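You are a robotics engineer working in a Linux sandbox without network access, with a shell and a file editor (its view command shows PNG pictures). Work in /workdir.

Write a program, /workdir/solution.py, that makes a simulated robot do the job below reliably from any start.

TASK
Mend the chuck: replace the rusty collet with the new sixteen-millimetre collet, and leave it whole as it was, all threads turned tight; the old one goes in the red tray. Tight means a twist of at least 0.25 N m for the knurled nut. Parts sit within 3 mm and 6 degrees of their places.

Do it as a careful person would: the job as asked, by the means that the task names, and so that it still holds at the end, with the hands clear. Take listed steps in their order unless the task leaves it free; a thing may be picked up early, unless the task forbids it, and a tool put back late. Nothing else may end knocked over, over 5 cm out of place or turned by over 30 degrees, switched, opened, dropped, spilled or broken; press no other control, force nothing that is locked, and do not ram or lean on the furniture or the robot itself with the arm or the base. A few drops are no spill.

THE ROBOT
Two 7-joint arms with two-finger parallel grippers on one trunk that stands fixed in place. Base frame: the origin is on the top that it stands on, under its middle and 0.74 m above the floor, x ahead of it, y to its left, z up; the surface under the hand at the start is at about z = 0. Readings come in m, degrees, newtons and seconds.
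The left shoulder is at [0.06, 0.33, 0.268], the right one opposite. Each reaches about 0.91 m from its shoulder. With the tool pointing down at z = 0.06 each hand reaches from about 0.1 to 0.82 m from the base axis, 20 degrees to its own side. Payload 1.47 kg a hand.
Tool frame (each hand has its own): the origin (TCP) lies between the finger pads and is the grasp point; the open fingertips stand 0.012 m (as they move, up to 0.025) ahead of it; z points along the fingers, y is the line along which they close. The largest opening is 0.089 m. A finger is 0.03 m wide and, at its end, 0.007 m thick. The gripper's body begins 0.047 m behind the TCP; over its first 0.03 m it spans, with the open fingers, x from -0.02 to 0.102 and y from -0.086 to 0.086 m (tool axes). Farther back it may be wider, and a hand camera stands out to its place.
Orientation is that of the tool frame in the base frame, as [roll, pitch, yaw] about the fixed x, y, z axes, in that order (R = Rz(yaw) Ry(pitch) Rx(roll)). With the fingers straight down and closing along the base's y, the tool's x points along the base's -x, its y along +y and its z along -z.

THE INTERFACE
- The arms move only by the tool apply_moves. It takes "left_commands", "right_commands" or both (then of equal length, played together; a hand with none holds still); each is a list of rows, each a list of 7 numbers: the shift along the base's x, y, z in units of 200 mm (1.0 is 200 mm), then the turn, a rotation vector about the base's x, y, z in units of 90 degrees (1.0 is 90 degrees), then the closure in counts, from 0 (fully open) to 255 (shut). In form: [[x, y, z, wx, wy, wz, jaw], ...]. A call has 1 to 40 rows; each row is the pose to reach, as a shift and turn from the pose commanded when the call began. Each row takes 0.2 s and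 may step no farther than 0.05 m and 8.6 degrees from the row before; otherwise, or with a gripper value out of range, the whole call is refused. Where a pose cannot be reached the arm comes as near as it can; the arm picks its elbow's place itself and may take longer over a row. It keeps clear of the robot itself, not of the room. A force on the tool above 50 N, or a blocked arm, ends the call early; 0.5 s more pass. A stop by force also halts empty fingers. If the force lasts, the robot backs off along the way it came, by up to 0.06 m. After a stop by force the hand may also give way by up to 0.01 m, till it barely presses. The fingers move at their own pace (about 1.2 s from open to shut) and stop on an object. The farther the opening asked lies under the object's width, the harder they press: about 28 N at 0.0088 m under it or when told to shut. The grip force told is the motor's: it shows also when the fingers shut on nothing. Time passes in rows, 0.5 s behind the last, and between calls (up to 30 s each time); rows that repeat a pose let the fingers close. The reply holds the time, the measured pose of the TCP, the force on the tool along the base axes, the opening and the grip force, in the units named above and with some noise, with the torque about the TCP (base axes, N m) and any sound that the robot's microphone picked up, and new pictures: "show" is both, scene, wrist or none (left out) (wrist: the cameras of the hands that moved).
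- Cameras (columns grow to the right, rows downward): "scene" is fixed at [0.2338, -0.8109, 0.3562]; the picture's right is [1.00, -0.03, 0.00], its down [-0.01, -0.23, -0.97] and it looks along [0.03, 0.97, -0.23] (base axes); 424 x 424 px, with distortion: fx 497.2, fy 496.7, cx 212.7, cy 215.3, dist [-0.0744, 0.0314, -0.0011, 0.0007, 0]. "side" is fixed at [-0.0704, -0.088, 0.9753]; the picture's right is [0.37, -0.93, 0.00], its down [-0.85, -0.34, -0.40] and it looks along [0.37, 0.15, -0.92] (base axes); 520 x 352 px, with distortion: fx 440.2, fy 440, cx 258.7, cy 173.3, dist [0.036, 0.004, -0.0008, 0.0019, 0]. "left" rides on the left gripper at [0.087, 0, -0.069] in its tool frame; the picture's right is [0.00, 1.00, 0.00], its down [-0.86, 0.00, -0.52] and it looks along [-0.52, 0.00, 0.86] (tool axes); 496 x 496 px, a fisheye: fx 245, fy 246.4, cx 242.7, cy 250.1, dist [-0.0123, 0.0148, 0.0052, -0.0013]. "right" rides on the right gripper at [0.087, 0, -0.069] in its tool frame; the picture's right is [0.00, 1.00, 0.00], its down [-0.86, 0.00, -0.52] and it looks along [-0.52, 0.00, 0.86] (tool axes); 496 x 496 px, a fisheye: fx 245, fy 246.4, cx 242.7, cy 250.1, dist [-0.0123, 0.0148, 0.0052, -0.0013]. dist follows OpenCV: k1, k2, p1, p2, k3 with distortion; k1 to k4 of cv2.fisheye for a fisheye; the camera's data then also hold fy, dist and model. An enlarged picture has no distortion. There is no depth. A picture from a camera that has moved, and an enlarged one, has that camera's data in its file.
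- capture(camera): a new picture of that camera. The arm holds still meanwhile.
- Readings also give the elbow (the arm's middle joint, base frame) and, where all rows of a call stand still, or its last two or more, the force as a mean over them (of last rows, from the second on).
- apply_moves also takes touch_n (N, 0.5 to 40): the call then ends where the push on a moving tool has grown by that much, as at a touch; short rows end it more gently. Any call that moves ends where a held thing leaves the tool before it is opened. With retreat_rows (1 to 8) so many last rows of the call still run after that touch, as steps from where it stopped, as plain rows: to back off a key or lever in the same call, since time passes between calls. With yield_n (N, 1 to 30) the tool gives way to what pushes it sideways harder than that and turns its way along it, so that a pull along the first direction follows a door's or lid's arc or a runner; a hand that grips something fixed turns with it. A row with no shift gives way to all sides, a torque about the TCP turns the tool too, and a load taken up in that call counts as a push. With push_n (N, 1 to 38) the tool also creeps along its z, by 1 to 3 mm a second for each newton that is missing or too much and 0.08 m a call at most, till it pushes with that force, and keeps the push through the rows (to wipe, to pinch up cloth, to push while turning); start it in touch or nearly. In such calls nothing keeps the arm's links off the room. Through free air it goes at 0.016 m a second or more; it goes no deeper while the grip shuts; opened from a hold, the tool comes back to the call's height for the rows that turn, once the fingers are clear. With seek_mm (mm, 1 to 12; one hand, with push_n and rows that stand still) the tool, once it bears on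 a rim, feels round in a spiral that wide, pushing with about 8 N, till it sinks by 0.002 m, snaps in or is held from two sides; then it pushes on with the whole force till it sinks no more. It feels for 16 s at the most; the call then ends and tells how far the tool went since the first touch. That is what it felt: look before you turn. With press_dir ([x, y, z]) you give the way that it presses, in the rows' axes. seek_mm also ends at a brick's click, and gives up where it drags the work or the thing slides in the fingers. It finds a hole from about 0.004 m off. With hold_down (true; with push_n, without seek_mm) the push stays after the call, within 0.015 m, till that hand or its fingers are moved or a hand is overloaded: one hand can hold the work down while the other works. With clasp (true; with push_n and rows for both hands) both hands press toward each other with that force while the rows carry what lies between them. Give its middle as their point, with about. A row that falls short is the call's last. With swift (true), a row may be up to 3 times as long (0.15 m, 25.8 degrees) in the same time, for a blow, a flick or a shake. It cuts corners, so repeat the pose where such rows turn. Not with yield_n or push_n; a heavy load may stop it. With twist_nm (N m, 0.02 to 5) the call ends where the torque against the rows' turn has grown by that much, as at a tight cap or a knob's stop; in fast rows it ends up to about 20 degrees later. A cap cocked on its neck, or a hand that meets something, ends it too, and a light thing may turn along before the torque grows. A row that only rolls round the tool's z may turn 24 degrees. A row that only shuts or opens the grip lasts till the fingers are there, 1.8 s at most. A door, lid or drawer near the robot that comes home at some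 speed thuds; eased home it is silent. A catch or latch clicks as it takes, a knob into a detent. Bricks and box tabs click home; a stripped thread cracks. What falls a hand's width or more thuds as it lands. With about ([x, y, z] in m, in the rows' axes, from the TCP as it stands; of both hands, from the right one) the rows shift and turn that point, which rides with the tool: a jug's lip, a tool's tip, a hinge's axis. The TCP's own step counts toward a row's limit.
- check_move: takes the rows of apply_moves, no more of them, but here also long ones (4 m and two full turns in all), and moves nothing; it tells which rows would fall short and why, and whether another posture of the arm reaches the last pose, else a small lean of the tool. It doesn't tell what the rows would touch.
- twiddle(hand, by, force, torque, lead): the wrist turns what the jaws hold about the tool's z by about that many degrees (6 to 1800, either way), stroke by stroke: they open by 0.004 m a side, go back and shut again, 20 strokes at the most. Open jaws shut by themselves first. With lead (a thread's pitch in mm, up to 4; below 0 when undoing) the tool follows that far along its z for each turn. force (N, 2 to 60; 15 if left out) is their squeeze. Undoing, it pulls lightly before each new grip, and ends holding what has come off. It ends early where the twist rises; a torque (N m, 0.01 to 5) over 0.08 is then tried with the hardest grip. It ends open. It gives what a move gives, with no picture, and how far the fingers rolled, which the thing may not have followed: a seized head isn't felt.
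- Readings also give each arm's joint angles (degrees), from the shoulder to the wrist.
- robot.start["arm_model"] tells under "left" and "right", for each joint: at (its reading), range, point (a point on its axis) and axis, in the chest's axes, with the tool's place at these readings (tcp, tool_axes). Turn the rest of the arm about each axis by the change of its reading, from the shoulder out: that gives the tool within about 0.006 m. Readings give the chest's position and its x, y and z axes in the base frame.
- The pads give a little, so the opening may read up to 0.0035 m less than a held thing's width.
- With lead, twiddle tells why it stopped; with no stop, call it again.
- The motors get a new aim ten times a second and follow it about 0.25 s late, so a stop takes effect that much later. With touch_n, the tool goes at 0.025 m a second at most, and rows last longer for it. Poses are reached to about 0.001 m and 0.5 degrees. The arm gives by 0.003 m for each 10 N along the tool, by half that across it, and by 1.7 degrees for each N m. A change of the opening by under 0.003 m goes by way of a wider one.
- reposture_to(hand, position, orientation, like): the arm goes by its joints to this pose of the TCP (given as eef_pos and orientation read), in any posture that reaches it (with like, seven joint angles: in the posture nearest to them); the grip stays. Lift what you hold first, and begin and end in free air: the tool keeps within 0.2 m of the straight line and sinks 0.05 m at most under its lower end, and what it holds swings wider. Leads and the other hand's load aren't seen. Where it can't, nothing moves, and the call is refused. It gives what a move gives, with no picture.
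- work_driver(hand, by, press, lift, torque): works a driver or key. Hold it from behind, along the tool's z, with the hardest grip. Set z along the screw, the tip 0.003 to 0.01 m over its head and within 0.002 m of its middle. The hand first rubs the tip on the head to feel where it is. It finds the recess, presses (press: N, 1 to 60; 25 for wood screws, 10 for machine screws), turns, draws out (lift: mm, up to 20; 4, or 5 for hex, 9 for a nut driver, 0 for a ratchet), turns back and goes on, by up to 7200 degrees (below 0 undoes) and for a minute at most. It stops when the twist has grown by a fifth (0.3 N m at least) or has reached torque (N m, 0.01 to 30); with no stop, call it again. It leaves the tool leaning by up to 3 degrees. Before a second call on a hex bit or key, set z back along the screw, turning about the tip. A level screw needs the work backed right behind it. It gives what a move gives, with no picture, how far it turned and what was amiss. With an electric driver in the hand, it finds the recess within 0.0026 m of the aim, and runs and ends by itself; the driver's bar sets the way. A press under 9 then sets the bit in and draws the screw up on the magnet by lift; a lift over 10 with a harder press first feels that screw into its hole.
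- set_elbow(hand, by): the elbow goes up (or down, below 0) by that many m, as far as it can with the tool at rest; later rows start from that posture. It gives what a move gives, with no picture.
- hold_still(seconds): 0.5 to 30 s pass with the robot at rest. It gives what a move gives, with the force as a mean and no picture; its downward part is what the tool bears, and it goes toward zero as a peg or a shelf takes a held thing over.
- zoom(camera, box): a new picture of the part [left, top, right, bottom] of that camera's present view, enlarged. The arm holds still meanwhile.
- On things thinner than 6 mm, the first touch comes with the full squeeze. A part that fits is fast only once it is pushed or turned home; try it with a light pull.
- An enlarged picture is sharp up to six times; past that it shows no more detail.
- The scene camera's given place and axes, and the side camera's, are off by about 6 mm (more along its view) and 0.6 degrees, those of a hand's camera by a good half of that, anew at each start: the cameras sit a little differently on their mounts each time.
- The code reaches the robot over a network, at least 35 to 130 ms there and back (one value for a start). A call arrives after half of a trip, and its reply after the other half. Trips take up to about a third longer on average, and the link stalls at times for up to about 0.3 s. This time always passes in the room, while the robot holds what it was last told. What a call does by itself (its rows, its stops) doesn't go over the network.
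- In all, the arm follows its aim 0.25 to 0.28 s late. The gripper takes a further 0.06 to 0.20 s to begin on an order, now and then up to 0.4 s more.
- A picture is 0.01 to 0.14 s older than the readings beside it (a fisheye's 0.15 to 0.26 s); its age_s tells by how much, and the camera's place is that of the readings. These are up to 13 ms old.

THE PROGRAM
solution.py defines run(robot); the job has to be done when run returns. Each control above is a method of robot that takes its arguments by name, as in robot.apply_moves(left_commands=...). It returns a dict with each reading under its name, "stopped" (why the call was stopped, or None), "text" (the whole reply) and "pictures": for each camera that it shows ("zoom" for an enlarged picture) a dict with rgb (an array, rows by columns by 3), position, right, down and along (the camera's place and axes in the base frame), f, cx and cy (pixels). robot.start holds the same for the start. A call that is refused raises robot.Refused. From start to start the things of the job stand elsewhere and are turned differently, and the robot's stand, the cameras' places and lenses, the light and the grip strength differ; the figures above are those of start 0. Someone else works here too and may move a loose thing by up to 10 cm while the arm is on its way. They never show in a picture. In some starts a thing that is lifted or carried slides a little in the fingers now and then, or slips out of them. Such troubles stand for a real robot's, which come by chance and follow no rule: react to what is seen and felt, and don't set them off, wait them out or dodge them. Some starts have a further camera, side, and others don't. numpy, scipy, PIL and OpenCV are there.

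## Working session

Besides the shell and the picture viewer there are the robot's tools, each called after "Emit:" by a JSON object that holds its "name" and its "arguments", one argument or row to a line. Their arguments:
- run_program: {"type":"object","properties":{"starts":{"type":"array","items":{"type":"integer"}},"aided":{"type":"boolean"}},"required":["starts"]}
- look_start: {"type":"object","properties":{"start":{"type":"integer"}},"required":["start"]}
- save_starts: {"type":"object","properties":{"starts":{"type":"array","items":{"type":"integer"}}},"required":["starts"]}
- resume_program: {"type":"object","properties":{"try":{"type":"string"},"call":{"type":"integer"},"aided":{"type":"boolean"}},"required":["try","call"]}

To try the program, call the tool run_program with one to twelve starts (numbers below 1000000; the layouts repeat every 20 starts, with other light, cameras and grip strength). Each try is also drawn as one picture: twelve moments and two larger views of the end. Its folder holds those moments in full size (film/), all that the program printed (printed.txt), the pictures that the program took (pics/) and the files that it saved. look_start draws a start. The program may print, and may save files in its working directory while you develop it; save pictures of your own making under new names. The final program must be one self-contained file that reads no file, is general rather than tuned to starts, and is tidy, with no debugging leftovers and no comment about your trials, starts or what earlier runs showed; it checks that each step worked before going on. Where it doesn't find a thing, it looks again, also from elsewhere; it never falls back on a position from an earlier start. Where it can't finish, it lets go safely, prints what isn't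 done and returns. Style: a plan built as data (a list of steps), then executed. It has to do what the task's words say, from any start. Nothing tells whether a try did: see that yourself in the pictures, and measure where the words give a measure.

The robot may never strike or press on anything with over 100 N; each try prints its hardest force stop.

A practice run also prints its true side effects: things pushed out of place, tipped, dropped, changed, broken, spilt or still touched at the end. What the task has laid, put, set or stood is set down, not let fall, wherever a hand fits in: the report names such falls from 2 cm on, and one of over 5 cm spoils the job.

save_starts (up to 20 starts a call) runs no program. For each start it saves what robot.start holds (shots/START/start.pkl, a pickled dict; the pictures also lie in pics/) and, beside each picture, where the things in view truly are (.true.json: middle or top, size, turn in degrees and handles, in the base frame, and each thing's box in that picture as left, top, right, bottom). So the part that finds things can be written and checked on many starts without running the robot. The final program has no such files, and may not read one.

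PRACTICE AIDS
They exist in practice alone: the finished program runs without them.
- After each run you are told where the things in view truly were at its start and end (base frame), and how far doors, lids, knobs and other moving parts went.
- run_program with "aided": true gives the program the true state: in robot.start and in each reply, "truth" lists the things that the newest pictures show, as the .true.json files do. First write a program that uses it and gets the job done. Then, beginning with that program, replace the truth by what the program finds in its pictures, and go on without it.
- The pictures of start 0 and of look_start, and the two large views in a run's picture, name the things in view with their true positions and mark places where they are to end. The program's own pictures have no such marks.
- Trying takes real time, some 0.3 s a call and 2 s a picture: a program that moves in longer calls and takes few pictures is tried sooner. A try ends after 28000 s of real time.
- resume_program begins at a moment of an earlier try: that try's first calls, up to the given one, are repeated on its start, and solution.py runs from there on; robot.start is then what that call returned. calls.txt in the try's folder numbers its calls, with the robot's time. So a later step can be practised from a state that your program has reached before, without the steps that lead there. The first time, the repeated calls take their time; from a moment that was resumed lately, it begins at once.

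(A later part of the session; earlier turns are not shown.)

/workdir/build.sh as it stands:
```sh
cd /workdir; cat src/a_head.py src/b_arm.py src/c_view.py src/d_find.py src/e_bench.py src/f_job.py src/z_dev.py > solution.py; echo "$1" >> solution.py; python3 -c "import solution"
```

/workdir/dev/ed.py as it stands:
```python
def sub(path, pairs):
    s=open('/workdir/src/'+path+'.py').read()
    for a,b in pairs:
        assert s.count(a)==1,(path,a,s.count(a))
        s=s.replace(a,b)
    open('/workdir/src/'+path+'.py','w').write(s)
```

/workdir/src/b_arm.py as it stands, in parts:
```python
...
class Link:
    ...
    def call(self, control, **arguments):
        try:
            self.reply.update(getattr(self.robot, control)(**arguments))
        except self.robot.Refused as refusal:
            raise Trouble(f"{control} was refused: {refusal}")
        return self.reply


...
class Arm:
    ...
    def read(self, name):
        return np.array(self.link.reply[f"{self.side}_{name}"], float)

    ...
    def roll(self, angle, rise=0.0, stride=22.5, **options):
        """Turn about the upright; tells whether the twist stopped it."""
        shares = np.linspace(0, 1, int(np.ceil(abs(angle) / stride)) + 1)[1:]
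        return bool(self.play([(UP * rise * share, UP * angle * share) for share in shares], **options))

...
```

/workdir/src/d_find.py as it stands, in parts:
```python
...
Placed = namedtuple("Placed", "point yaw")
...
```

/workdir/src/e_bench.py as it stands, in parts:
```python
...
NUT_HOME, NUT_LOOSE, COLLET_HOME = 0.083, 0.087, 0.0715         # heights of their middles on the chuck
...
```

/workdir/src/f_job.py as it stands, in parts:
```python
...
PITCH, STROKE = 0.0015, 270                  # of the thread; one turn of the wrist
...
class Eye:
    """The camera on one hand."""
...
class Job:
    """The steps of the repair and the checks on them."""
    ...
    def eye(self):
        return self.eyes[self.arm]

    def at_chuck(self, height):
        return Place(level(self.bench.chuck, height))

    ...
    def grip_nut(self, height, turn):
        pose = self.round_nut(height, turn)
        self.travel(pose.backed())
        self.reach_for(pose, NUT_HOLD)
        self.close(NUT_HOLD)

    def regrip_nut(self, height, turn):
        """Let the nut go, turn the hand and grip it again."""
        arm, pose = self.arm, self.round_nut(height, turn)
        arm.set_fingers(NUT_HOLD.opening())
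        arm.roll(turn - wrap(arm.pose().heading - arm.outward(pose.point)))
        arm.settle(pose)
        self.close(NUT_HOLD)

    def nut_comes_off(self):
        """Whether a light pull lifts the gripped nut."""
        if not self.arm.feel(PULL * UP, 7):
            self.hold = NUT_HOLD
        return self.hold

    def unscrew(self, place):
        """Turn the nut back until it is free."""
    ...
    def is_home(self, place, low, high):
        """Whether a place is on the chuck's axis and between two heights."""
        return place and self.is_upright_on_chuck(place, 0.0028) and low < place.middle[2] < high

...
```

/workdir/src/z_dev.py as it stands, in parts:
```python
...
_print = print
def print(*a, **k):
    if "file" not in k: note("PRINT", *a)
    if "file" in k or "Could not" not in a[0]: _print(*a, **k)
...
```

Emit:
{"name": "run_program", "arguments": {
  "starts": [124,125,126,127,128,129,130,131,132,133,134,135]
}}

```text
start 124: the program ran to its end; ended at 338 s after 197 calls; force stops 0; side effects: none; picture: runs/051_start124/film.png
truly, at the start (base frame, m): sixteen-millimetre collet middle [0.197, -0.4, 0.021], turned 55.0 degrees; knurled nut middle [0.305, -0.11, 0.083], turned -90.0 degrees; rusty collet middle [0.305, -0.11, 0.072], turned -90.0 degrees; red tray top [0.198, 0.15, 0.004], turned -104.0 degrees; collet leaflet middle [0.566, -0.047, 0.133], turned -91.0 degrees; four-millimetre collet middle [0.417, -0.218, 0.029], turned -90.0 degrees; scrap tray middle [0.198, 0.15, 0.016], turned -104.0 degrees; ten-millimetre collet middle [0.417, -0.272, 0.029], turned -73.0 degrees; collet block middle [0.413, -0.272, 0.01], turned -90.0 degrees
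truly, at the end (base frame, m): sixteen-millimetre collet middle [0.305, -0.11, 0.072], turned 122.0 degrees; knurled nut middle [0.305, -0.11, 0.082], turned 32.0 degrees; rusty collet middle [0.2, 0.154, 0.025], turned -59.0 degrees; red tray top [0.198, 0.15, 0.004], turned -104.0 degrees; four-millimetre collet middle [0.417, -0.218, 0.029], turned -90.0 degrees; ten-millimetre collet middle [0.417, -0.272, 0.029], turned -73.0 degrees; collet block middle [0.413, -0.272, 0.01], turned -90.0 degrees; collet leaflet middle [0.566, -0.047, 0.133], turned -91.0 degrees
Could not unscrew the nut and set it aside: the right arm was stopped: stopped in row 21 (right hand): the held thing left the tool; the commanded pose is now the measured one.
Could not seat the new collet in the chuck: the new collet does not come along: stopped in row 3 (right hand): the held thing left the tool; the commanded pose is now the measured one.
The nut is turned tight with 0.55 N m.
The chuck is mended.

start 125: the program ran to its end; ended at 365 s after 211 calls; force stops 0; side effects: none; picture: runs/051_start125/film.png
truly, at the start (base frame, m): sixteen-millimetre collet middle [0.372, -0.219, 0.021], turned -20.0 degrees; knurled nut middle [0.305, -0.11, 0.083], turned -90.0 degrees; rusty collet middle [0.305, -0.11, 0.072], turned -90.0 degrees; red tray top [0.324, 0.296, 0.004], turned -84.0 degrees; collet leaflet middle [0.596, -0.022, 0.133], turned -84.0 degrees; ten-millimetre collet middle [0.197, -0.257, 0.029], turned -63.0 degrees; four-millimetre collet middle [0.188, -0.204, 0.029], turned -80.0 degrees; scrap tray middle [0.324, 0.296, 0.016], turned -84.0 degrees; collet block middle [0.193, -0.258, 0.01], turned -80.0 degrees
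truly, at the end (base frame, m): sixteen-millimetre collet middle [0.306, -0.11, 0.072], turned -2.0 degrees; knurled nut middle [0.305, -0.11, 0.082], turned -12.0 degrees; rusty collet middle [0.325, 0.287, 0.025], turned -33.0 degrees; red tray top [0.324, 0.296, 0.004], turned -84.0 degrees; scrap tray middle [0.324, 0.296, 0.016], turned -84.0 degrees; ten-millimetre collet middle [0.197, -0.257, 0.029], turned -63.0 degrees; four-millimetre collet middle [0.188, -0.204, 0.029], turned -80.0 degrees; collet leaflet middle [0.596, -0.022, 0.133], turned -84.0 degrees; collet block middle [0.193, -0.258, 0.01], turned -80.0 degrees
Could not put the nut on its thread: the nut does not come along: stopped in row 8 (right hand): the held thing left the tool; the commanded pose is now the measured one.
Could not put the nut on its thread: the nut is no longer where it was.
The nut is turned tight with 0.54 N m.
The chuck is mended.

start 126: the program ran to its end; ended at 313 s after 177 calls; force stops 0; side effects: none; picture: runs/051_start126/film.png
truly, at the start (base frame, m): sixteen-millimetre collet middle [0.161, -0.137, 0.021], turned -47.0 degrees; knurled nut middle [0.305, -0.11, 0.083], turned -90.0 degrees; rusty collet middle [0.305, -0.11, 0.072], turned -90.0 degrees; red tray top [0.199, 0.216, 0.004], turned -64.0 degrees; collet leaflet middle [0.534, 0.082, 0.133], turned -75.0 degrees; four-millimetre collet middle [0.366, -0.27, 0.029], turned -60.0 degrees; ten-millimetre collet middle [0.393, -0.317, 0.029], turned -43.0 degrees; collet block middle [0.389, -0.319, 0.01], turned -60.0 degrees; scrap tray middle [0.199, 0.216, 0.016], turned -64.0 degrees
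truly, at the end (base frame, m): sixteen-millimetre collet middle [0.305, -0.11, 0.072], turned -66.0 degrees; knurled nut middle [0.305, -0.11, 0.082], turned 10.0 degrees; rusty collet middle [0.198, 0.217, 0.025], turned -132.0 degrees; red tray top [0.199, 0.216, 0.004], turned -64.0 degrees; four-millimetre collet middle [0.366, -0.27, 0.029], turned -60.0 degrees; collet leaflet middle [0.534, 0.082, 0.133], turned -75.0 degrees; ten-millimetre collet middle [0.393, -0.317, 0.029], turned -43.0 degrees; collet block middle [0.389, -0.319, 0.01], turned -60.0 degrees; scrap tray middle [0.199, 0.216, 0.016], turned -64.0 degrees
The nut is turned tight with 0.65 N m.
The chuck is mended.

start 127: the program ran to its end; ended at 350 s after 201 calls; force stops 0; side effects: none; picture: runs/051_start127/film.png
truly, at the start (base frame, m): sixteen-millimetre collet middle [0.26, -0.06, 0.021], turned 82.0 degrees; knurled nut middle [0.255, -0.16, 0.083], turned -90.0 degrees; rusty collet middle [0.255, -0.16, 0.072], turned -90.0 degrees; red tray top [0.221, 0.242, 0.004], turned -54.0 degrees; collet leaflet middle [0.518, -0.013, 0.133], turned -95.0 degrees; four-millimetre collet middle [0.294, -0.299, 0.029], turned -103.0 degrees; ten-millimetre collet middle [0.282, -0.352, 0.029], turned -86.0 degrees; scrap tray middle [0.221, 0.242, 0.016], turned -54.0 degrees; collet block middle [0.279, -0.351, 0.01], turned -103.0 degrees
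truly, at the end (base frame, m): sixteen-millimetre collet middle [0.255, -0.16, 0.072], turned -6.0 degrees; knurled nut middle [0.255, -0.16, 0.082], turned 103.0 degrees; rusty collet middle [0.221, 0.243, 0.025], turned -135.0 degrees; red tray top [0.221, 0.242, 0.004], turned -54.0 degrees; four-millimetre collet middle [0.294, -0.299, 0.029], turned -103.0 degrees; collet leaflet middle [0.518, -0.013, 0.133], turned -95.0 degrees; ten-millimetre collet middle [0.282, -0.352, 0.029], turned -86.0 degrees; collet block middle [0.279, -0.351, 0.01], turned -103.0 degrees; scrap tray middle [0.221, 0.242, 0.016], turned -54.0 degrees
Could not seat the new collet in the chuck: the new collet is no longer where it was.
The nut is turned tight with 0.69 N m.
The chuck is mended.

start 128: the program ran to its end; ended at 335 s after 196 calls; force stops 0; side effects: none; picture: runs/051_start128/film.png
truly, at the start (base frame, m): sixteen-millimetre collet middle [0.05, -0.209, 0.021], turned 44.0 degrees; knurled nut middle [0.209, 0.06, 0.083], turned -135.0 degrees; rusty collet middle [0.209, 0.06, 0.072], turned -135.0 degrees; red tray top [0.378, 0.389, 0.004], turned -130.0 degrees; collet leaflet middle [0.522, 0.037, 0.133], turned -125.0 degrees; scrap tray middle [0.378, 0.389, 0.016], turned -130.0 degrees; four-millimetre collet middle [0.192, -0.065, 0.029], turned -110.0 degrees; ten-millimetre collet middle [0.173, -0.116, 0.029], turned -93.0 degrees; collet block middle [0.17, -0.114, 0.01], turned -110.0 degrees
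truly, at the end (base frame, m): sixteen-millimetre collet middle [0.209, 0.06, 0.072], turned 51.0 degrees; knurled nut middle [0.209, 0.06, 0.082], turned -66.0 degrees; rusty collet middle [0.381, 0.394, 0.025], turned -63.0 degrees; red tray top [0.378, 0.389, 0.004], turned -130.0 degrees; collet leaflet middle [0.522, 0.037, 0.133], turned -125.0 degrees; four-millimetre collet middle [0.192, -0.065, 0.029], turned -110.0 degrees
The nut is turned tight with 0.52 N m.
The chuck is mended.

start 129: the program ran to its end; ended at 317 s after 180 calls; force stops 0; side effects: none; picture: runs/051_start129/film.png
truly, at the start (base frame, m): sixteen-millimetre collet middle [0.242, -0.295, 0.021], turned -84.0 degrees; knurled nut middle [0.255, -0.01, 0.083], turned -90.0 degrees; rusty collet middle [0.255, -0.01, 0.072], turned -90.0 degrees; red tray top [0.356, 0.336, 0.004], turned -58.0 degrees; ten-millimetre collet middle [0.347, -0.187, 0.029], turned -99.0 degrees; four-millimetre collet middle [0.371, -0.139, 0.029], turned -116.0 degrees; scrap tray middle [0.356, 0.336, 0.016], turned -58.0 degrees; collet leaflet middle [0.555, -0.034, 0.133], turned -85.0 degrees; collet block middle [0.344, -0.186, 0.01], turned -116.0 degrees
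truly, at the end (base frame, m): sixteen-millimetre collet middle [0.255, -0.009, 0.072], turned -38.0 degrees; knurled nut middle [0.255, -0.01, 0.082], turned 24.0 degrees; rusty collet middle [0.359, 0.337, 0.025], turned -28.0 degrees; red tray top [0.356, 0.336, 0.004], turned -58.0 degrees; four-millimetre collet middle [0.371, -0.139, 0.029], turned -116.0 degrees; ten-millimetre collet middle [0.347, -0.187, 0.029], turned -99.0 degrees; collet block middle [0.344, -0.186, 0.01], turned -116.0 degrees; collet leaflet middle [0.555, -0.034, 0.133], turned -85.0 degrees; scrap tray middle [0.356, 0.336, 0.016], turned -58.0 degrees
The nut is turned tight with 0.58 N m.
The chuck is mended.

start 130: the program ran to its end; ended at 323 s after 181 calls; force stops 0; side effects: none; picture: runs/051_start130/film.png
truly, at the start (base frame, m): sixteen-millimetre collet middle [0.39, -0.062, 0.021], turned -61.0 degrees; knurled nut middle [0.305, -0.01, 0.083], turned -90.0 degrees; rusty collet middle [0.305, -0.01, 0.072], turned -90.0 degrees; red tray top [0.226, 0.406, 0.004], turned -125.0 degrees; collet leaflet middle [0.547, 0.086, 0.133], turned -89.0 degrees; four-millimetre collet middle [0.332, -0.136, 0.029], turned -104.0 degrees; ten-millimetre collet middle [0.319, -0.189, 0.029], turned -87.0 degrees; collet block middle [0.315, -0.188, 0.01], turned -104.0 degrees; scrap tray middle [0.226, 0.406, 0.016], turned -125.0 degrees
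truly, at the end (base frame, m): sixteen-millimetre collet middle [0.305, -0.01, 0.072], turned 40.0 degrees; knurled nut middle [0.305, -0.01, 0.082], turned 17.0 degrees; rusty collet middle [0.228, 0.412, 0.025], turned -11.0 degrees; red tray top [0.226, 0.406, 0.004], turned -125.0 degrees; four-millimetre collet middle [0.332, -0.136, 0.029], turned -104.0 degrees; ten-millimetre collet middle [0.319, -0.189, 0.029], turned -87.0 degrees; collet block middle [0.315, -0.188, 0.01], turned -104.0 degrees; collet leaflet middle [0.547, 0.086, 0.133], turned -89.0 degrees
The nut is turned tight with 0.53 N m.
The chuck is mended.

start 131: the program ran to its end; ended at 420 s after 237 calls; force stops 0; side effects: none; picture: runs/051_start131/film.png
truly, at the start (base frame, m): sixteen-millimetre collet middle [0.173, -0.483, 0.021], turned -90.0 degrees; knurled nut middle [0.205, -0.16, 0.083], turned -90.0 degrees; rusty collet middle [0.205, -0.16, 0.072], turned -90.0 degrees; red tray top [0.175, 0.23, 0.004], turned -93.0 degrees; collet leaflet middle [0.471, -0.189, 0.133], turned -85.0 degrees; four-millimetre collet middle [0.301, -0.29, 0.029], turned -106.0 degrees; ten-millimetre collet middle [0.286, -0.342, 0.029], turned -89.0 degrees; collet block middle [0.282, -0.341, 0.01], turned -106.0 degrees; scrap tray middle [0.175, 0.23, 0.016], turned -93.0 degrees
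truly, at the end (base frame, m): sixteen-millimetre collet middle [0.205, -0.16, 0.072], turned 14.0 degrees; knurled nut middle [0.205, -0.16, 0.082], turned 45.0 degrees; rusty collet middle [0.167, 0.237, 0.025], turned -57.0 degrees; red tray top [0.175, 0.23, 0.004], turned -93.0 degrees; collet leaflet middle [0.471, -0.189, 0.133], turned -85.0 degrees; four-millimetre collet middle [0.301, -0.29, 0.029], turned -106.0 degrees; ten-millimetre collet middle [0.286, -0.342, 0.029], turned -89.0 degrees
Could not put the nut on its thread: the fingers closed to 0.000 m, not on the nut.
Could not put the nut on its thread: the left arm was stopped: stopped in row 14 (left hand): the held thing left the tool; the commanded pose is now the measured one.
Could not put the nut on its thread: the nut does not come along: stopped in row 8 (right hand): the held thing left the tool; the commanded pose is now the measured one.
The nut is turned tight with 0.50 N m.
The chuck is mended.

start 132: the program ran to its end; ended at 445 s after 256 calls; force stops 2, the hardest at 50 N; side effects: none; picture: runs/051_start132/film.png
truly, at the start (base frame, m): sixteen-millimetre collet middle [0.319, -0.191, 0.021], turned -171.0 degrees; knurled nut middle [0.305, -0.11, 0.083], turned -90.0 degrees; rusty collet middle [0.305, -0.11, 0.072], turned -90.0 degrees; red tray top [0.166, 0.142, 0.004], turned -63.0 degrees; four-millimetre collet middle [0.387, -0.266, 0.029], turned -95.0 degrees; ten-millimetre collet middle [0.383, -0.32, 0.029], turned -78.0 degrees; collet block middle [0.379, -0.32, 0.01], turned -95.0 degrees; collet leaflet middle [0.526, 0.012, 0.133], turned -91.0 degrees; scrap tray middle [0.166, 0.142, 0.016], turned -63.0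 degrees
truly, at the end (base frame, m): sixteen-millimetre collet middle [0.305, -0.109, 0.072], turned 71.0 degrees; knurled nut middle [0.305, -0.11, 0.082], turned -104.0 degrees; rusty collet middle [0.163, 0.142, 0.025], turned -54.0 degrees; red tray top [0.166, 0.142, 0.004], turned -63.0 degrees; four-millimetre collet middle [0.387, -0.266, 0.029], turned -95.0 degrees; ten-millimetre collet middle [0.383, -0.32, 0.029], turned -78.0 degrees; collet block middle [0.379, -0.32, 0.01], turned -95.0 degrees; collet leaflet middle [0.526, 0.012, 0.133], turned -91.0 degrees
Could not unscrew the nut and set it aside: the nut does not come along: stopped in row 8 (right hand): the held thing left the tool; the commanded pose is now the measured one.
Could not seat the new collet in the chuck: the right arm was stopped: stopped in row 7 (right hand): the held thing left the tool; the commanded pose is now the measured one.
The nut is turned tight with 0.48 N m.
The chuck is mended.

start 133: the program ran to its end; ended at 329 s after 191 calls; force stops 0; side effects: none; picture: runs/051_start133/film.png
truly, at the start (base frame, m): sixteen-millimetre collet middle [0.172, -0.171, 0.021], turned 168.0 degrees; knurled nut middle [0.305, -0.16, 0.083], turned -90.0 degrees; rusty collet middle [0.305, -0.16, 0.072], turned -90.0 degrees; red tray top [0.195, 0.098, 0.004], turned -113.0 degrees; collet leaflet middle [0.565, -0.079, 0.133], turned -110.0 degrees; ten-millimetre collet middle [0.322, -0.376, 0.029], turned -57.0 degrees; four-millimetre collet middle [0.307, -0.324, 0.029], turned -74.0 degrees; collet block middle [0.318, -0.377, 0.01], turned -74.0 degrees; scrap tray middle [0.195, 0.098, 0.016], turned -113.0 degrees
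truly, at the end (base frame, m): sixteen-millimetre collet middle [0.304, -0.16, 0.072], turned 148.0 degrees; knurled nut middle [0.305, -0.16, 0.082], turned 32.0 degrees; rusty collet middle [0.199, 0.101, 0.025], turned -53.0 degrees; red tray top [0.195, 0.098, 0.004], turned -113.0 degrees; four-millimetre collet middle [0.307, -0.324, 0.029], turned -74.0 degrees; ten-millimetre collet middle [0.322, -0.376, 0.029], turned -57.0 degrees; collet leaflet middle [0.565, -0.079, 0.133], turned -110.0 degrees; collet block middle [0.318, -0.377, 0.01], turned -74.0 degrees
The nut is turned tight with 0.34 N m.
The chuck is mended.

start 134: the program ran to its end; ended at 314 s after 184 calls; force stops 0; side effects: none; picture: runs/051_start134/film.png
truly, at the start (base frame, m): sixteen-millimetre collet middle [0.235, -0.031, 0.021], turned 66.0 degrees; knurled nut middle [0.279, 0.131, 0.083], turned -135.0 degrees; rusty collet middle [0.279, 0.131, 0.072], turned -135.0 degrees; red tray top [0.499, 0.505, 0.004], turned -129.0 degrees; scrap tray middle [0.499, 0.505, 0.016], turned -129.0 degrees; collet leaflet middle [0.559, 0.127, 0.133], turned -126.0 degrees; four-millimetre collet middle [0.144, 0.157, 0.029], turned -125.0 degrees; ten-millimetre collet middle [0.113, 0.113, 0.029], turned -108.0 degrees; collet block middle [0.109, 0.115, 0.01], turned -125.0 degrees
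truly, at the end (base frame, m): sixteen-millimetre collet middle [0.279, 0.131, 0.072], turned 89.0 degrees; knurled nut middle [0.279, 0.131, 0.082], turned -19.0 degrees; rusty collet middle [0.502, 0.512, 0.025], turned -146.0 degrees; red tray top [0.499, 0.505, 0.004], turned -129.0 degrees; collet leaflet middle [0.559, 0.127, 0.133], turned -126.0 degrees
The nut is turned tight with 0.63 N m.
The chuck is mended.

start 135: the program ran to its end; ended at 351 s after 196 calls; force stops 0; side effects: none; picture: runs/051_start135/film.png
truly, at the start (base frame, m): sixteen-millimetre collet middle [0.289, -0.083, 0.021], turned -13.0 degrees; knurled nut middle [0.305, 0.04, 0.083], turned -90.0 degrees; rusty collet middle [0.305, 0.04, 0.072], turned -90.0 degrees; red tray top [0.388, 0.39, 0.004], turned -84.0 degrees; collet leaflet middle [0.588, 0.063, 0.133], turned -79.0 degrees; ten-millimetre collet middle [0.194, -0.142, 0.029], turned -47.0 degrees; four-millimetre collet middle [0.17, -0.093, 0.029], turned -64.0 degrees; collet block middle [0.19, -0.144, 0.01], turned -64.0 degrees; scrap tray middle [0.388, 0.39, 0.016], turned -84.0 degrees
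truly, at the end (base frame, m): sixteen-millimetre collet middle [0.305, 0.04, 0.072], turned 44.0 degrees; knurled nut middle [0.305, 0.04, 0.082], turned 139.0 degrees; rusty collet middle [0.38, 0.389, 0.025], turned -32.0 degrees; red tray top [0.388, 0.39, 0.004], turned -84.0 degrees; collet leaflet middle [0.588, 0.063, 0.133], turned -79.0 degrees
Could not put the nut on its thread: the nut is no longer where it was.
The nut is turned tight with 0.62 N m.
The chuck is mended.
```

```bash
cd /workdir; ls runs/051_start132; head -c 600 runs/051_start132/calls.txt; grep -nE "stop|force" runs/051_start132/calls.txt | cut -c1-260 | head -40
```

```text
calls.txt
film
film.png
pics
printed.txt
solution.py
1 0.8 s apply_moves
2 4.1 s reposture_to
3 7.6 s reposture_to
4 7.7 s capture
5 7.8 s capture
6 8.5 s zoom
7 11.1 s apply_moves
8 15.1 s apply_moves
9 15.1 s zoom
10 19.2 s apply_moves
11 19.2 s zoom
12 20.6 s set_elbow
13 24.6 s apply_moves
14 24.6 s zoom
15 29.5 s apply_moves
16 30.9 s apply_moves
17 35.7 s apply_moves
18 36.6 s apply_moves
19 36.7 s zoom
20 40.7 s apply_moves
21 40.8 s zoom
22 44.8 s apply_moves
23 44.9 s zoom
24 45.8 s set_elbow
25 49.4 s apply_moves
26 49.6 s capture
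27 49.9 s zoom
28 53.0 s apply_moves
29 53.1 s zoom
30 58.0 s apply_moves
31 59.5 s apply_moves
32 62.5 s 
```

View /workdir/runs/051_start132/film.png

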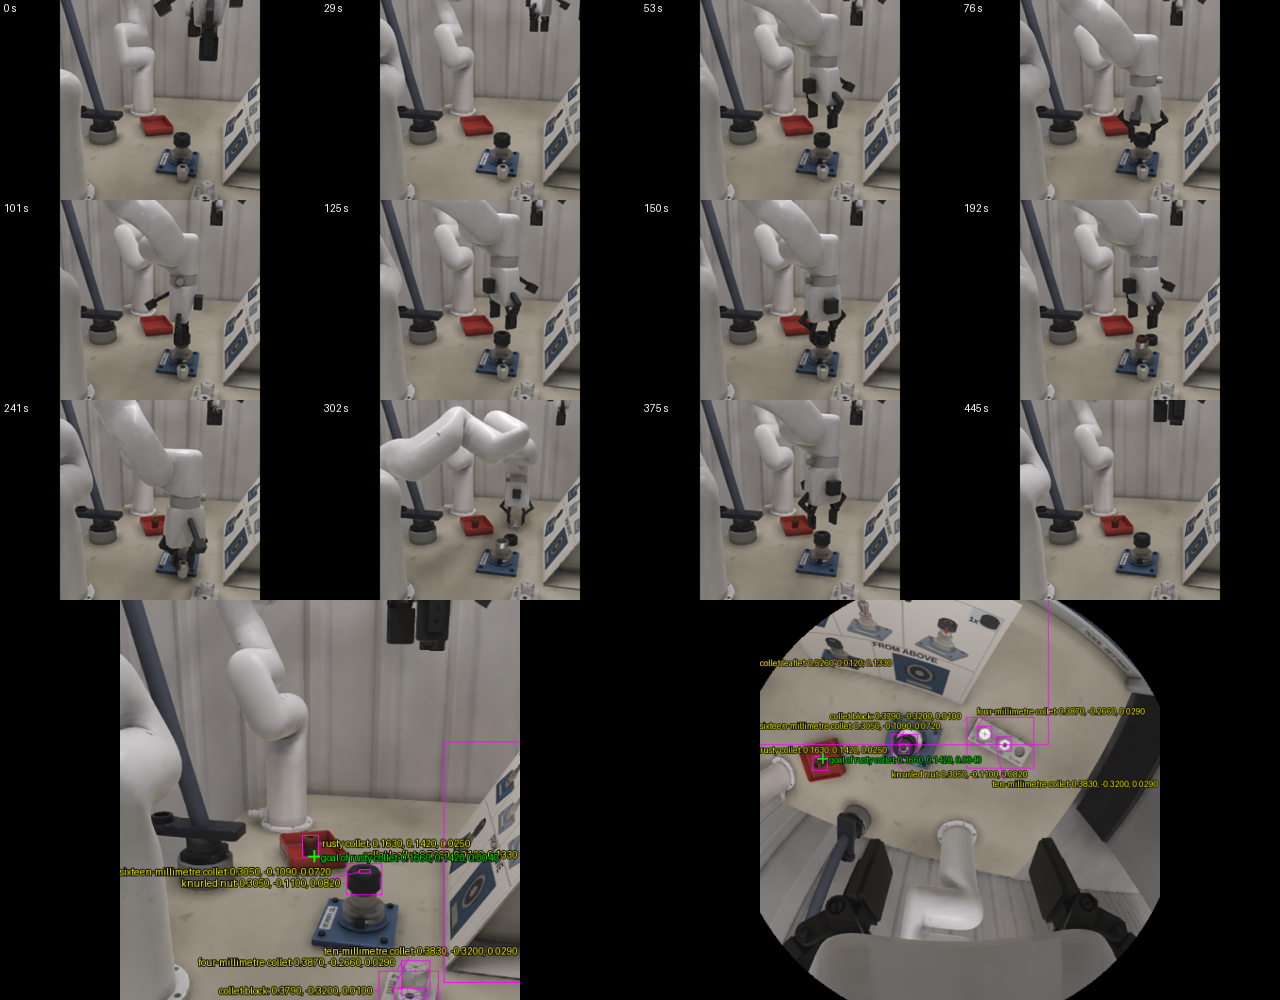

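```bash
cd /workdir && awk '{printf "%s:%s:%s ", $1,$2,substr($4,1,4)}' runs/051_start132/calls.txt | fold -w 200; echo; cat runs/051_start132/printed.txt; ls runs/051_start132/pics | head -50 | tr '\n' ' '
```

```text
1:0.8:appl 2:4.1:repo 3:7.6:repo 4:7.7:capt 5:7.8:capt 6:8.5:zoom 7:11.1:appl 8:15.1:appl 9:15.1:zoom 10:19.2:appl 11:19.2:zoom 12:20.6:set_ 13:24.6:appl 14:24.6:zoom 15:29.5:appl 16:30.9:appl 17:35.7
:appl 18:36.6:appl 19:36.7:zoom 20:40.7:appl 21:40.8:zoom 22:44.8:appl 23:44.9:zoom 24:45.8:set_ 25:49.4:appl 26:49.6:capt 27:49.9:zoom 28:53.0:appl 29:53.1:zoom 30:58.0:appl 31:59.5:appl 32:62.5:appl
 33:63.5:appl 34:64.5:appl 35:66.3:appl 36:69.5:appl 37:71.1:appl 38:74.4:appl 39:76.3:appl 40:79.2:appl 41:80.4:appl 42:83.4:appl 43:84.3:appl 44:86.2:appl 45:89.2:appl 46:90.4:appl 47:93.8:appl 48:9
4.7:appl 49:95.7:appl 50:97.6:appl 51:100.6:appl 52:101.7:appl 53:102.8:appl 54:106.0:appl 55:107.0:appl 56:108.0:appl 57:109.8:appl 58:112.8:appl 59:114.2:appl 60:116.3:appl 61:117.5:appl 62:118.9:ap
pl 63:120.3:appl 64:120.3:zoom 65:125.3:appl 66:129.6:appl 67:130.6:appl 68:133.6:appl 69:134.6:appl 70:135.5:appl 71:137.4:appl 72:138.4:appl 73:139.9:appl 74:140.9:appl 75:142.0:appl 76:143.4:appl 7
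7:144.4:appl 78:145.3:appl 79:147.2:appl 80:150.0:appl 81:151.0:appl 82:152.2:appl 83:154.8:appl 84:155.8:appl 85:156.7:appl 86:158.6:appl 87:162.2:appl 88:163.2:appl 89:164.4:appl 90:167.6:appl 91:16
9.5:appl 92:172.5:appl 93:173.8:appl 94:176.2:appl 95:181.0:appl 96:182.2:appl 97:182.2:zoom 98:183.3:appl 99:185.4:appl 100:186.9:appl 101:188.1:appl 102:189.5:appl 103:191.8:appl 104:191.9:zoom 105:
193.7:appl 106:193.7:zoom 107:195.9:appl 108:195.9:zoom 109:197.8:appl 110:200.8:appl 111:201.7:appl 112:202.7:appl 113:204.1:appl 114:205.4:appl 115:207.6:appl 116:211.6:appl 117:211.7:zoom 118:212.0
:capt 119:213.1:appl 120:215.0:appl 121:216.6:appl 122:217.8:appl 123:219.1:appl 124:223.7:appl 125:225.1:appl 126:225.2:capt 127:225.5:zoom 128:227.8:appl 129:228.0:capt 130:228.4:zoom 131:232.9:appl
 132:232.9:zoom 133:234.9:appl 134:237.9:appl 135:239.3:appl 136:240.7:appl 137:242.8:appl 138:243.7:set_ 139:245.7:appl 140:246.8:appl 141:248.2:appl 142:249.3:set_ 143:253.9:appl 144:254.0:zoom 145:
256.9:appl 146:256.9:capt 147:257.2:zoom 148:258.1:zoom 149:262.5:appl 150:267.1:appl 151:267.2:zoom 152:269.0:appl 153:272.0:appl 154:273.0:appl 155:273.9:appl 156:275.8:appl 157:277.2:appl 158:279.4
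:appl 159:284.2:appl 160:285.8:appl 161:285.8:zoom 162:287.0:appl 163:288.9:appl 164:290.5:appl 165:291.7:appl 166:293.0:appl 167:297.1:appl 168:297.1:zoom 169:298.9:appl 170:301.9:appl 171:302.9:appl
 172:304.3:appl 173:305.6:appl 174:307.8:appl 175:308.8:set_ 176:313.4:appl 177:313.5:zoom 178:314.7:appl 179:316.6:appl 180:318.0:appl 181:319.3:appl 182:320.7:appl 183:322.5:appl 184:327.7:appl 185:
327.8:zoom 186:329.6:set_ 187:332.2:appl 188:332.2:capt 189:332.5:zoom 190:336.4:appl 191:336.4:zoom 192:337.6:appl 193:340.6:appl 194:341.6:appl 195:342.6:appl 196:344.4:appl 197:345.8:appl 198:348.0
:appl 199:350.8:appl 200:350.8:zoom 201:351.9:appl 202:353.9:appl 203:355.5:appl 204:356.7:appl 205:358.1:appl 206:359.5:appl 207:360.4:appl 208:363.4:appl 209:364.4:appl 210:365.4:appl 211:367.2:appl
 212:368.2:appl 213:369.7:appl 214:370.7:appl 215:372.6:appl 216:373.8:appl 217:375.1:appl 218:376.5:appl 219:376.6:zoom 220:379.3:appl 221:380.3:appl 222:383.1:appl 223:384.9:appl 224:387.9:appl 225:
389.1:appl 226:392.3:appl 227:393.3:appl 228:395.2:appl 229:398.1:appl 230:399.3:appl 231:402.3:appl 232:403.3:appl 233:404.2:appl 234:406.1:appl 235:409.1:appl 236:410.7:appl 237:413.9:appl 238:414.8
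:appl 239:415.8:appl 240:417.7:appl 241:424.3:appl 242:425.4:appl 243:428.4:appl 244:429.4:appl 245:430.3:appl 246:432.0:appl 247:433.2:appl 248:434.0:appl 249:434.8:appl 250:435.5:appl 251:436.3:appl
 252:437.5:appl 253:438.9:appl 254:440.2:appl 255:440.3:zoom 256:445.3:appl 
Could not unscrew the nut and set it aside: the nut does not come along: stopped in row 8 (right hand): the held thing left the tool; the commanded pose is now the measured one.
Could not seat the new collet in the chuck: the right arm was stopped: stopped in row 7 (right hand): the held thing left the tool; the commanded pose is now the measured one.
The nut is turned tight with 0.48 N m.
The chuck is mended.
000_left.json 000_left.png 000_right.json 000_right.png 000_scene.json 000_scene.png 000_side.json 000_side.png 005_right.json 005_right.png 006_left.json 006_left.png 007_zoom.json 007_zoom.png 011_zoom.json 011_zoom.png 013_zoom.json 013_zoom.png 017_zoom.json 017_zoom.png 024_zoom.json 024_zoom.png 027_zoom.json 027_zoom.png 029_zoom.json 029_zoom.png 033_right.json 033_right.png 034_zoom.json 034_zoom.png 037_zoom.json 037_zoom.png 083_zoom.json 083_zoom.png 123_zoom.json 123_zoom.png 131_zoom.json 131_zoom.png 133_zoom.json 133_zoom.png 135_zoom.json 135_zoom.png 145_zoom.json 145_zoom.png 146_right.json 146_right.png 155_left.json 155_left.png 156_zoom.json 156_zoom.png 
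```

```bash
cd /workdir && cat > solution.py <<'EOF'
def run(robot):
    s = robot.start
    print(s.get("stopped"), s["right_eef_pos"], s["right_orientation"], s["right_ft_force"], s["right_moment"], s["right_finger_gap"])
    for t in s.get("truth") or []:
        if t["name"] in ("knurled nut", "rusty collet"): print(t["name"], t.get("centre"), t.get("tilt"))
EOF
python3 - <<'EOF'
from PIL import Image
a=Image.open('/workdir/runs/051_start132/pics/083_zoom.png').convert('RGB'); b=Image.open('/workdir/runs/051_start132/pics/037_zoom.png').convert('RGB')
im=Image.new('RGB',(1000,500)); im.paste(b.resize((500,500)),(0,0)); im.paste(a.resize((500,500)),(500,0)); im.save('/workdir/view/nut132.png')
EOF
```

```text
(no output)
```

View /workdir/view/nut132.png

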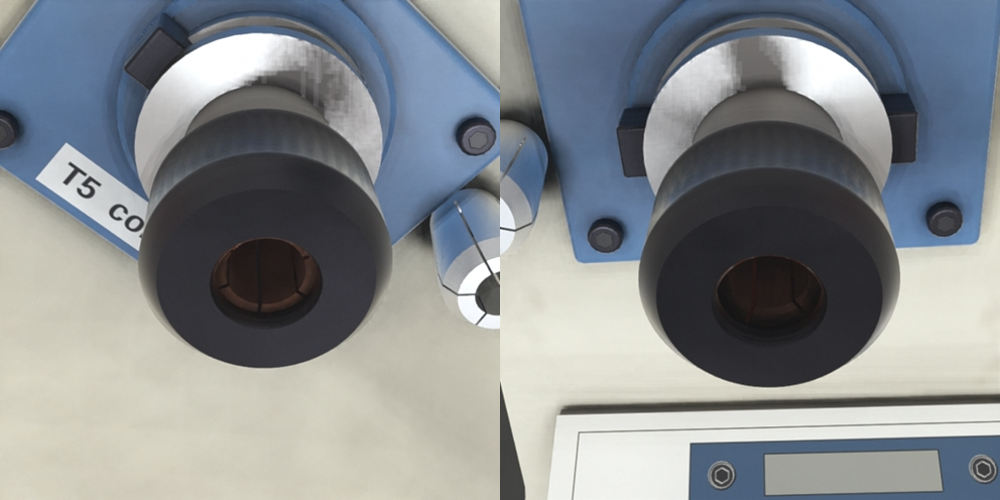

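Emit:
{"name": "resume_program", "arguments": {
  "try": "051_start132",
  "call": 73,
  "aided": true
}}

```text
start 132: the program ran to its end; ended at 140 s after 0 calls; force stops 1, the hardest at 50 N; side effects: ch nut is still touched; picture: runs/052_start132/film.png
truly, at the start (base frame, m): sixteen-millimetre collet middle [0.319, -0.191, 0.021], turned -171.0 degrees; knurled nut middle [0.305, -0.11, 0.083], turned -90.0 degrees; rusty collet middle [0.305, -0.11, 0.072], turned -90.0 degrees; red tray top [0.166, 0.142, 0.004], turned -63.0 degrees; four-millimetre collet middle [0.387, -0.266, 0.029], turned -95.0 degrees; ten-millimetre collet middle [0.383, -0.32, 0.029], turned -78.0 degrees; collet block middle [0.379, -0.32, 0.01], turned -95.0 degrees; collet leaflet middle [0.526, 0.012, 0.133], turned -91.0 degrees; scrap tray middle [0.166, 0.142, 0.016], turned -63.0 degrees
truly, at the end (base frame, m): sixteen-millimetre collet middle [0.319, -0.191, 0.021], turned -171.0 degrees; knurled nut middle [0.305, -0.11, 0.087], turned -174.0 degrees; rusty collet middle [0.305, -0.11, 0.072], turned -90.0 degrees; red tray top [0.166, 0.142, 0.004], turned -63.0 degrees; four-millimetre collet middle [0.387, -0.266, 0.029], turned -95.0 degrees; ten-millimetre collet middle [0.383, -0.32, 0.029], turned -78.0 degrees; collet block middle [0.379, -0.32, 0.01], turned -95.0 degrees; collet leaflet middle [0.526, 0.012, 0.133], turned -91.0 degrees; scrap tray middle [0.166, 0.142, 0.016], turned -63.0 degrees
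stopped in row 5 (right hand): the force on the tool passed its limit at 50 N (the readings are from after the stop); the commanded pose is now the measured one [0.3049, -0.1096, 0.1013] [179.8, -0.3, -21.2] [0.5, 0.2, -1.2] [-0.04, -0.04, 0.05] 0.0499
knurled nut [0.305, -0.11, 0.087] 0
rusty collet [0.305, -0.11, 0.072] 0
```

```bash
cd /workdir && cat > solution.py <<'EOF'
def show(tag, s):
    t=[t for t in s.get("truth") or [] if t["name"]=="knurled nut"]
    print(tag, (s.get("stopped") or "")[:60], s["right_eef_pos"], s["right_orientation"][2], s["right_ft_force"], s["right_moment"], s["right_finger_gap"], t and (t[0]["centre"][2], t[0]["tilt"]))
def run(robot):
    show("start", robot.start)
    for k in range(14):
        show(k, robot.apply_moves(right_commands=[[0,0,0,0,0,0.22,255]], show="scene"))
    show("pull", robot.apply_moves(right_commands=[[0,0,0.02*k,0,0,0,255] for k in (1,2,3)], touch_n=7, show="scene"))
EOF
```

```text
(no output)
```

Emit:
{"name": "resume_program", "arguments": {
  "try": "051_start132",
  "call": 72,
  "aided": true
}}

```text
start 132: the program ran to its end; ended at 152 s after 15 calls; force stops 0; side effects: ch nut is still touched; picture: runs/053_start132/film.png
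truly, at the start (base frame, m): sixteen-millimetre collet middle [0.319, -0.191, 0.021], turned -171.0 degrees; knurled nut middle [0.305, -0.11, 0.083], turned -90.0 degrees; rusty collet middle [0.305, -0.11, 0.072], turned -90.0 degrees; red tray top [0.166, 0.142, 0.004], turned -63.0 degrees; four-millimetre collet middle [0.387, -0.266, 0.029], turned -95.0 degrees; ten-millimetre collet middle [0.383, -0.32, 0.029], turned -78.0 degrees; collet block middle [0.379, -0.32, 0.01], turned -95.0 degrees; collet leaflet middle [0.526, 0.012, 0.133], turned -91.0 degrees; scrap tray middle [0.166, 0.142, 0.016], turned -63.0 degrees
truly, at the end (base frame, m): sixteen-millimetre collet middle [0.319, -0.191, 0.021], turned -171.0 degrees; knurled nut middle [0.305, -0.11, 0.087], turned -174.0 degrees; rusty collet middle [0.305, -0.11, 0.072], turned -90.0 degrees; red tray top [0.166, 0.142, 0.004], turned -63.0 degrees; four-millimetre collet middle [0.387, -0.266, 0.029], turned -95.0 degrees; ten-millimetre collet middle [0.383, -0.32, 0.029], turned -78.0 degrees; collet block middle [0.379, -0.32, 0.01], turned -95.0 degrees; collet leaflet middle [0.526, 0.012, 0.133], turned -91.0 degrees; scrap tray middle [0.166, 0.142, 0.016], turned -63.0 degrees
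start stopped in row 2 (right hand): the force on the tool changed [0.3051, -0.1099, 0.1009] -93.1 [1.1, 1.4, -1.2] [-0.03, 0.09, 0.04] 0.0495 (0.087, 0)
0  [0.3052, -0.1107, 0.1005] -73.4 [0.9, -0.3, 0.2] [-0.07, 0.12, -0.11] 0.0492 (0.087, 0)
1  [0.3056, -0.1107, 0.1004] -54.2 [1.7, 0.2, 0.7] [-0.07, 0.06, -0.5] 0.0499 (0.087, 0)
2  [0.3051, -0.1098, 0.1005] -34.9 [0.1, 1.1, 0.3] [0.02, 0.02, -0.71] 0.0491 (0.087, 0)
3  [0.3047, -0.1097, 0.1004] -14.1 [2.0, 1.1, 0.1] [0.02, -0.04, -0.2] 0.0491 (0.087, 0)
4  [0.3042, -0.1098, 0.1006] 5.4 [1.2, 0.9, 0.6] [0.01, 0.01, -0.42] 0.05 (0.087, 0)
5  [0.304, -0.1102, 0.1001] 25.2 [0.9, -2.0, 1.4] [0.06, -0.05, -0.24] 0.0485 (0.087, 0)
6  [0.3042, -0.1106, 0.1] 45.2 [0.0, -0.8, 1.4] [-0.06, -0.04, -0.2] 0.049 (0.087, 0)
7  [0.3044, -0.1111, 0.0998] 64.5 [-0.3, -2.1, -0.1] [-0.06, -0.01, -0.52] 0.05 (0.087, 0)
8  [0.305, -0.1099, 0.1] 84.0 [1.9, 2.4, -0.7] [0.04, 0.11, -0.74] 0.0488 (0.087, 0)
9  [0.3051, -0.1105, 0.1] 104.4 [3.2, -1.9, -1.3] [-0.07, -0.04, -0.32] 0.0495 (0.087, 0)
10  [0.3051, -0.1101, 0.1003] 124.2 [3.1, -0.9, 0.6] [0.09, -0.21, -0.55] 0.0498 (0.087, 0)
11  [0.3048, -0.1097, 0.1005] 144.0 [-0.2, 2.9, -0.2] [0.0, -0.01, -0.37] 0.0491 (0.087, 0)
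12  [0.3039, -0.1097, 0.1004] 164.0 [0.2, 3.2, 0.2] [-0.02, 0.02, -0.24] 0.0497 (0.087, 0)
13  [0.3036, -0.11, 0.1005] -176.8 [-2.0, -0.3, 0.8] [0.08, 0.07, -0.47] 0.0501 (0.087, 0)
pull stopped in row 2 (right hand): the force on the tool changed [0.3036, -0.11, 0.1006] -176.7 [-0.6, 1.0, 0.3] [0.0, -0.01, -0.28] 0.0501 (0.087, 0)
```

```bash
cd /workdir && cat > solution.py <<'EOF'
def show(tag, s):
    t=[t for t in s.get("truth") or [] if t["name"]=="knurled nut"]
    print(tag, (s.get("stopped") or "")[30:70], s["right_eef_pos"][2], s["right_orientation"][2], s["right_ft_force"][2], s["right_moment"][2], t and {k:v for k,v in t[0].items() if k in ("centre","turn","yaw","turned")})
def run(robot):
    show("start", robot.start)
    for k in range(4):
        show(k, robot.apply_moves(right_commands=[[0,0,0,0,0,-0.25,255]], show="scene"))
    for k in range(7):
        show(k, robot.apply_moves(right_commands=[[0,0,0,0,0,0.25,255]], show="scene"))
    show("pull", robot.apply_moves(right_commands=[[0,0,0.02*k,0,0,0,255] for k in (1,2,3)], touch_n=7, show="scene"))
EOF
```

```text
(no output)
```

Emit:
{"name": "resume_program", "arguments": {
  "try": "051_start132",
  "call": 72,
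  "aided": true
}}

```text
start 132: the program ran to its end; ended at 149 s after 12 calls; force stops 0; side effects: ch nut is still touched; picture: runs/054_start132/film.png
truly, at the start (base frame, m): sixteen-millimetre collet middle [0.319, -0.191, 0.021], turned -171.0 degrees; knurled nut middle [0.305, -0.11, 0.083], turned -90.0 degrees; rusty collet middle [0.305, -0.11, 0.072], turned -90.0 degrees; red tray top [0.166, 0.142, 0.004], turned -63.0 degrees; four-millimetre collet middle [0.387, -0.266, 0.029], turned -95.0 degrees; ten-millimetre collet middle [0.383, -0.32, 0.029], turned -78.0 degrees; collet block middle [0.379, -0.32, 0.01], turned -95.0 degrees; collet leaflet middle [0.526, 0.012, 0.133], turned -91.0 degrees; scrap tray middle [0.166, 0.142, 0.016], turned -63.0 degrees
truly, at the end (base frame, m): sixteen-millimetre collet middle [0.319, -0.191, 0.021], turned -171.0 degrees; knurled nut middle [0.304, -0.11, 0.098], turned -101.0 degrees; rusty collet middle [0.305, -0.11, 0.072], turned -90.0 degrees; red tray top [0.166, 0.142, 0.004], turned -63.0 degrees; four-millimetre collet middle [0.387, -0.266, 0.029], turned -95.0 degrees; ten-millimetre collet middle [0.383, -0.32, 0.029], turned -78.0 degrees; collet block middle [0.379, -0.32, 0.01], turned -95.0 degrees; collet leaflet middle [0.526, 0.012, 0.133], turned -91.0 degrees; scrap tray middle [0.166, 0.142, 0.016], turned -63.0 degrees
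start  the force on the tool changed by as muc 0.1009 -93.1 -1.2 0.04 {'centre': [0.305, -0.11, 0.087], 'yaw': -176.0}
0  0.1008 -115.5 2.2 0.05 {'centre': [0.305, -0.11, 0.087], 'yaw': 162.0}
1  0.1007 -138.1 1.2 0.06 {'centre': [0.305, -0.11, 0.087], 'yaw': 139.0}
2  0.1005 -160.3 0.7 0.04 {'centre': [0.305, -0.11, 0.087], 'yaw': 117.0}
3  0.1006 177.0 -0.2 0.06 {'centre': [0.305, -0.11, 0.087], 'yaw': 99.0}
0  0.1007 -160.4 1.7 -0.05 {'centre': [0.305, -0.11, 0.087], 'yaw': 122.0}
1  0.1005 -137.7 2.3 -0.05 {'centre': [0.305, -0.11, 0.087], 'yaw': 144.0}
2  0.1006 -115.6 1.6 0.01 {'centre': [0.305, -0.11, 0.087], 'yaw': 167.0}
3  0.1006 -92.8 2.9 -0.02 {'centre': [0.305, -0.11, 0.087], 'yaw': -170.0}
4  0.1007 -70.7 1.5 -0.03 {'centre': [0.305, -0.11, 0.087], 'yaw': -148.0}
5  0.1008 -48.2 2.1 0.04 {'centre': [0.305, -0.11, 0.087], 'yaw': -124.0}
6  0.1008 -25.5 -0.2 0.0 {'centre': [0.305, -0.11, 0.087], 'yaw': -102.0}
pull  0.1121 -25.5 -1.8 0.02 {'centre': [0.304, -0.11, 0.098], 'yaw': -101.0}
```

```bash
cd /workdir && python3 - <<'EOF'
import sys; sys.path.insert(0,'dev')
from ed import sub
sub('f_job',[('''        self.grip_nut(height, -STROKE / 2)
        if not self.is_home(place, 0, NUT_LOOSE - 0.002) and self.nut_comes_off():
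            return
''','''        if self.is_home(place, 0, NUT_LOOSE - 0.002):
            self.grip_nut(height, -STROKE / 2)
        else:
            self.grip_nut(height, 0)
            if self.nut_comes_off():
                return
            if arm.roll(-STROKE / 2, twist_nm=0.2):      # caught on the thread's start, it must first be run on
                self.regrip_nut(height, -STROKE / 2)
''')])
EOF
cat > /tmp/extra.py <<'EOF'
def _resume(robot):
    job = Job(robot); job.bench.chuck = job.eye.chuck = np.array([0.305, -0.11, 0.0])
    job.bench.tray = Placed(np.array([0.166, 0.142, 0.0]), -63)
    job.unscrew(job.at_chuck(0.087))
    r = job.link.call("capture", camera="scene")
    _print(r["time"], job.hold is not None, [(t["centre"]) for t in r["truth"] if t["name"] == "knurled nut"])
    _print(open("notes.txt").read()[-900:])
run = _resume
EOF
sh build.sh "$(cat /tmp/extra.py)"
```

```text
(no output)
```

Emit:
{"name": "resume_program", "arguments": {
  "try": "051_start132",
  "call": 64,
  "aided": true
}}

```text
start 132: the program crashed; ended at 120 s after 0 calls; force stops 0; side effects: none; picture: runs/055_start132/film.png
truly, at the start (base frame, m): sixteen-millimetre collet middle [0.319, -0.191, 0.021], turned -171.0 degrees; knurled nut middle [0.305, -0.11, 0.083], turned -90.0 degrees; rusty collet middle [0.305, -0.11, 0.072], turned -90.0 degrees; red tray top [0.166, 0.142, 0.004], turned -63.0 degrees; four-millimetre collet middle [0.387, -0.266, 0.029], turned -95.0 degrees; ten-millimetre collet middle [0.383, -0.32, 0.029], turned -78.0 degrees; collet block middle [0.379, -0.32, 0.01], turned -95.0 degrees; collet leaflet middle [0.526, 0.012, 0.133], turned -91.0 degrees; scrap tray middle [0.166, 0.142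, 0.016], turned -63.0 degrees
truly, at the end (base frame, m): sixteen-millimetre collet middle [0.319, -0.191, 0.021], turned -171.0 degrees; knurled nut middle [0.305, -0.11, 0.087], turned -176.0 degrees; rusty collet middle [0.305, -0.11, 0.072], turned -90.0 degrees; red tray top [0.166, 0.142, 0.004], turned -63.0 degrees; four-millimetre collet middle [0.387, -0.266, 0.029], turned -95.0 degrees; collet leaflet middle [0.526, 0.012, 0.133], turned -91.0 degrees; ten-millimetre collet middle [0.383, -0.32, 0.029], turned -78.0 degrees; collet block middle [0.379, -0.32, 0.01], turned -95.0 degrees; scrap tray middle [0.166, 0.142, 0.016], turned -63.0 degrees
Traceback (most recent call last):
  File "solution.py", line 1670, in _resume
    job = Job(robot); job.bench.chuck = job.eye.chuck = np.array([0.305, -0.11, 0.0])
  File "solution.py", line 1583, in _new
    _init(self, robot); JOB.append(self)
    ~~~~~^^^^^^^^^^^^^
  File "solution.py", line 1010, in __init__
    self.eyes = {arm: Eye(arm) for arm in self.arms}
                      ~~~^^^^^
  File "solution.py", line 971, in __init__
    self.lens = View(arm.link.reply["pictures"][arm.side])
                     ~~~~~~~~~~~~~~~~~~~~~~~~~~^^^^^^^^^^
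KeyError: 'right'
```

```bash
cd /workdir && cat >> /tmp/extra.py <<'EOF'
def _eye(self, arm): self.arm, self.chuck, self.first = arm, None, None
Eye.__init__ = _eye
EOF
sh build.sh "$(cat /tmp/extra.py)"
```

```text
(no output)
```

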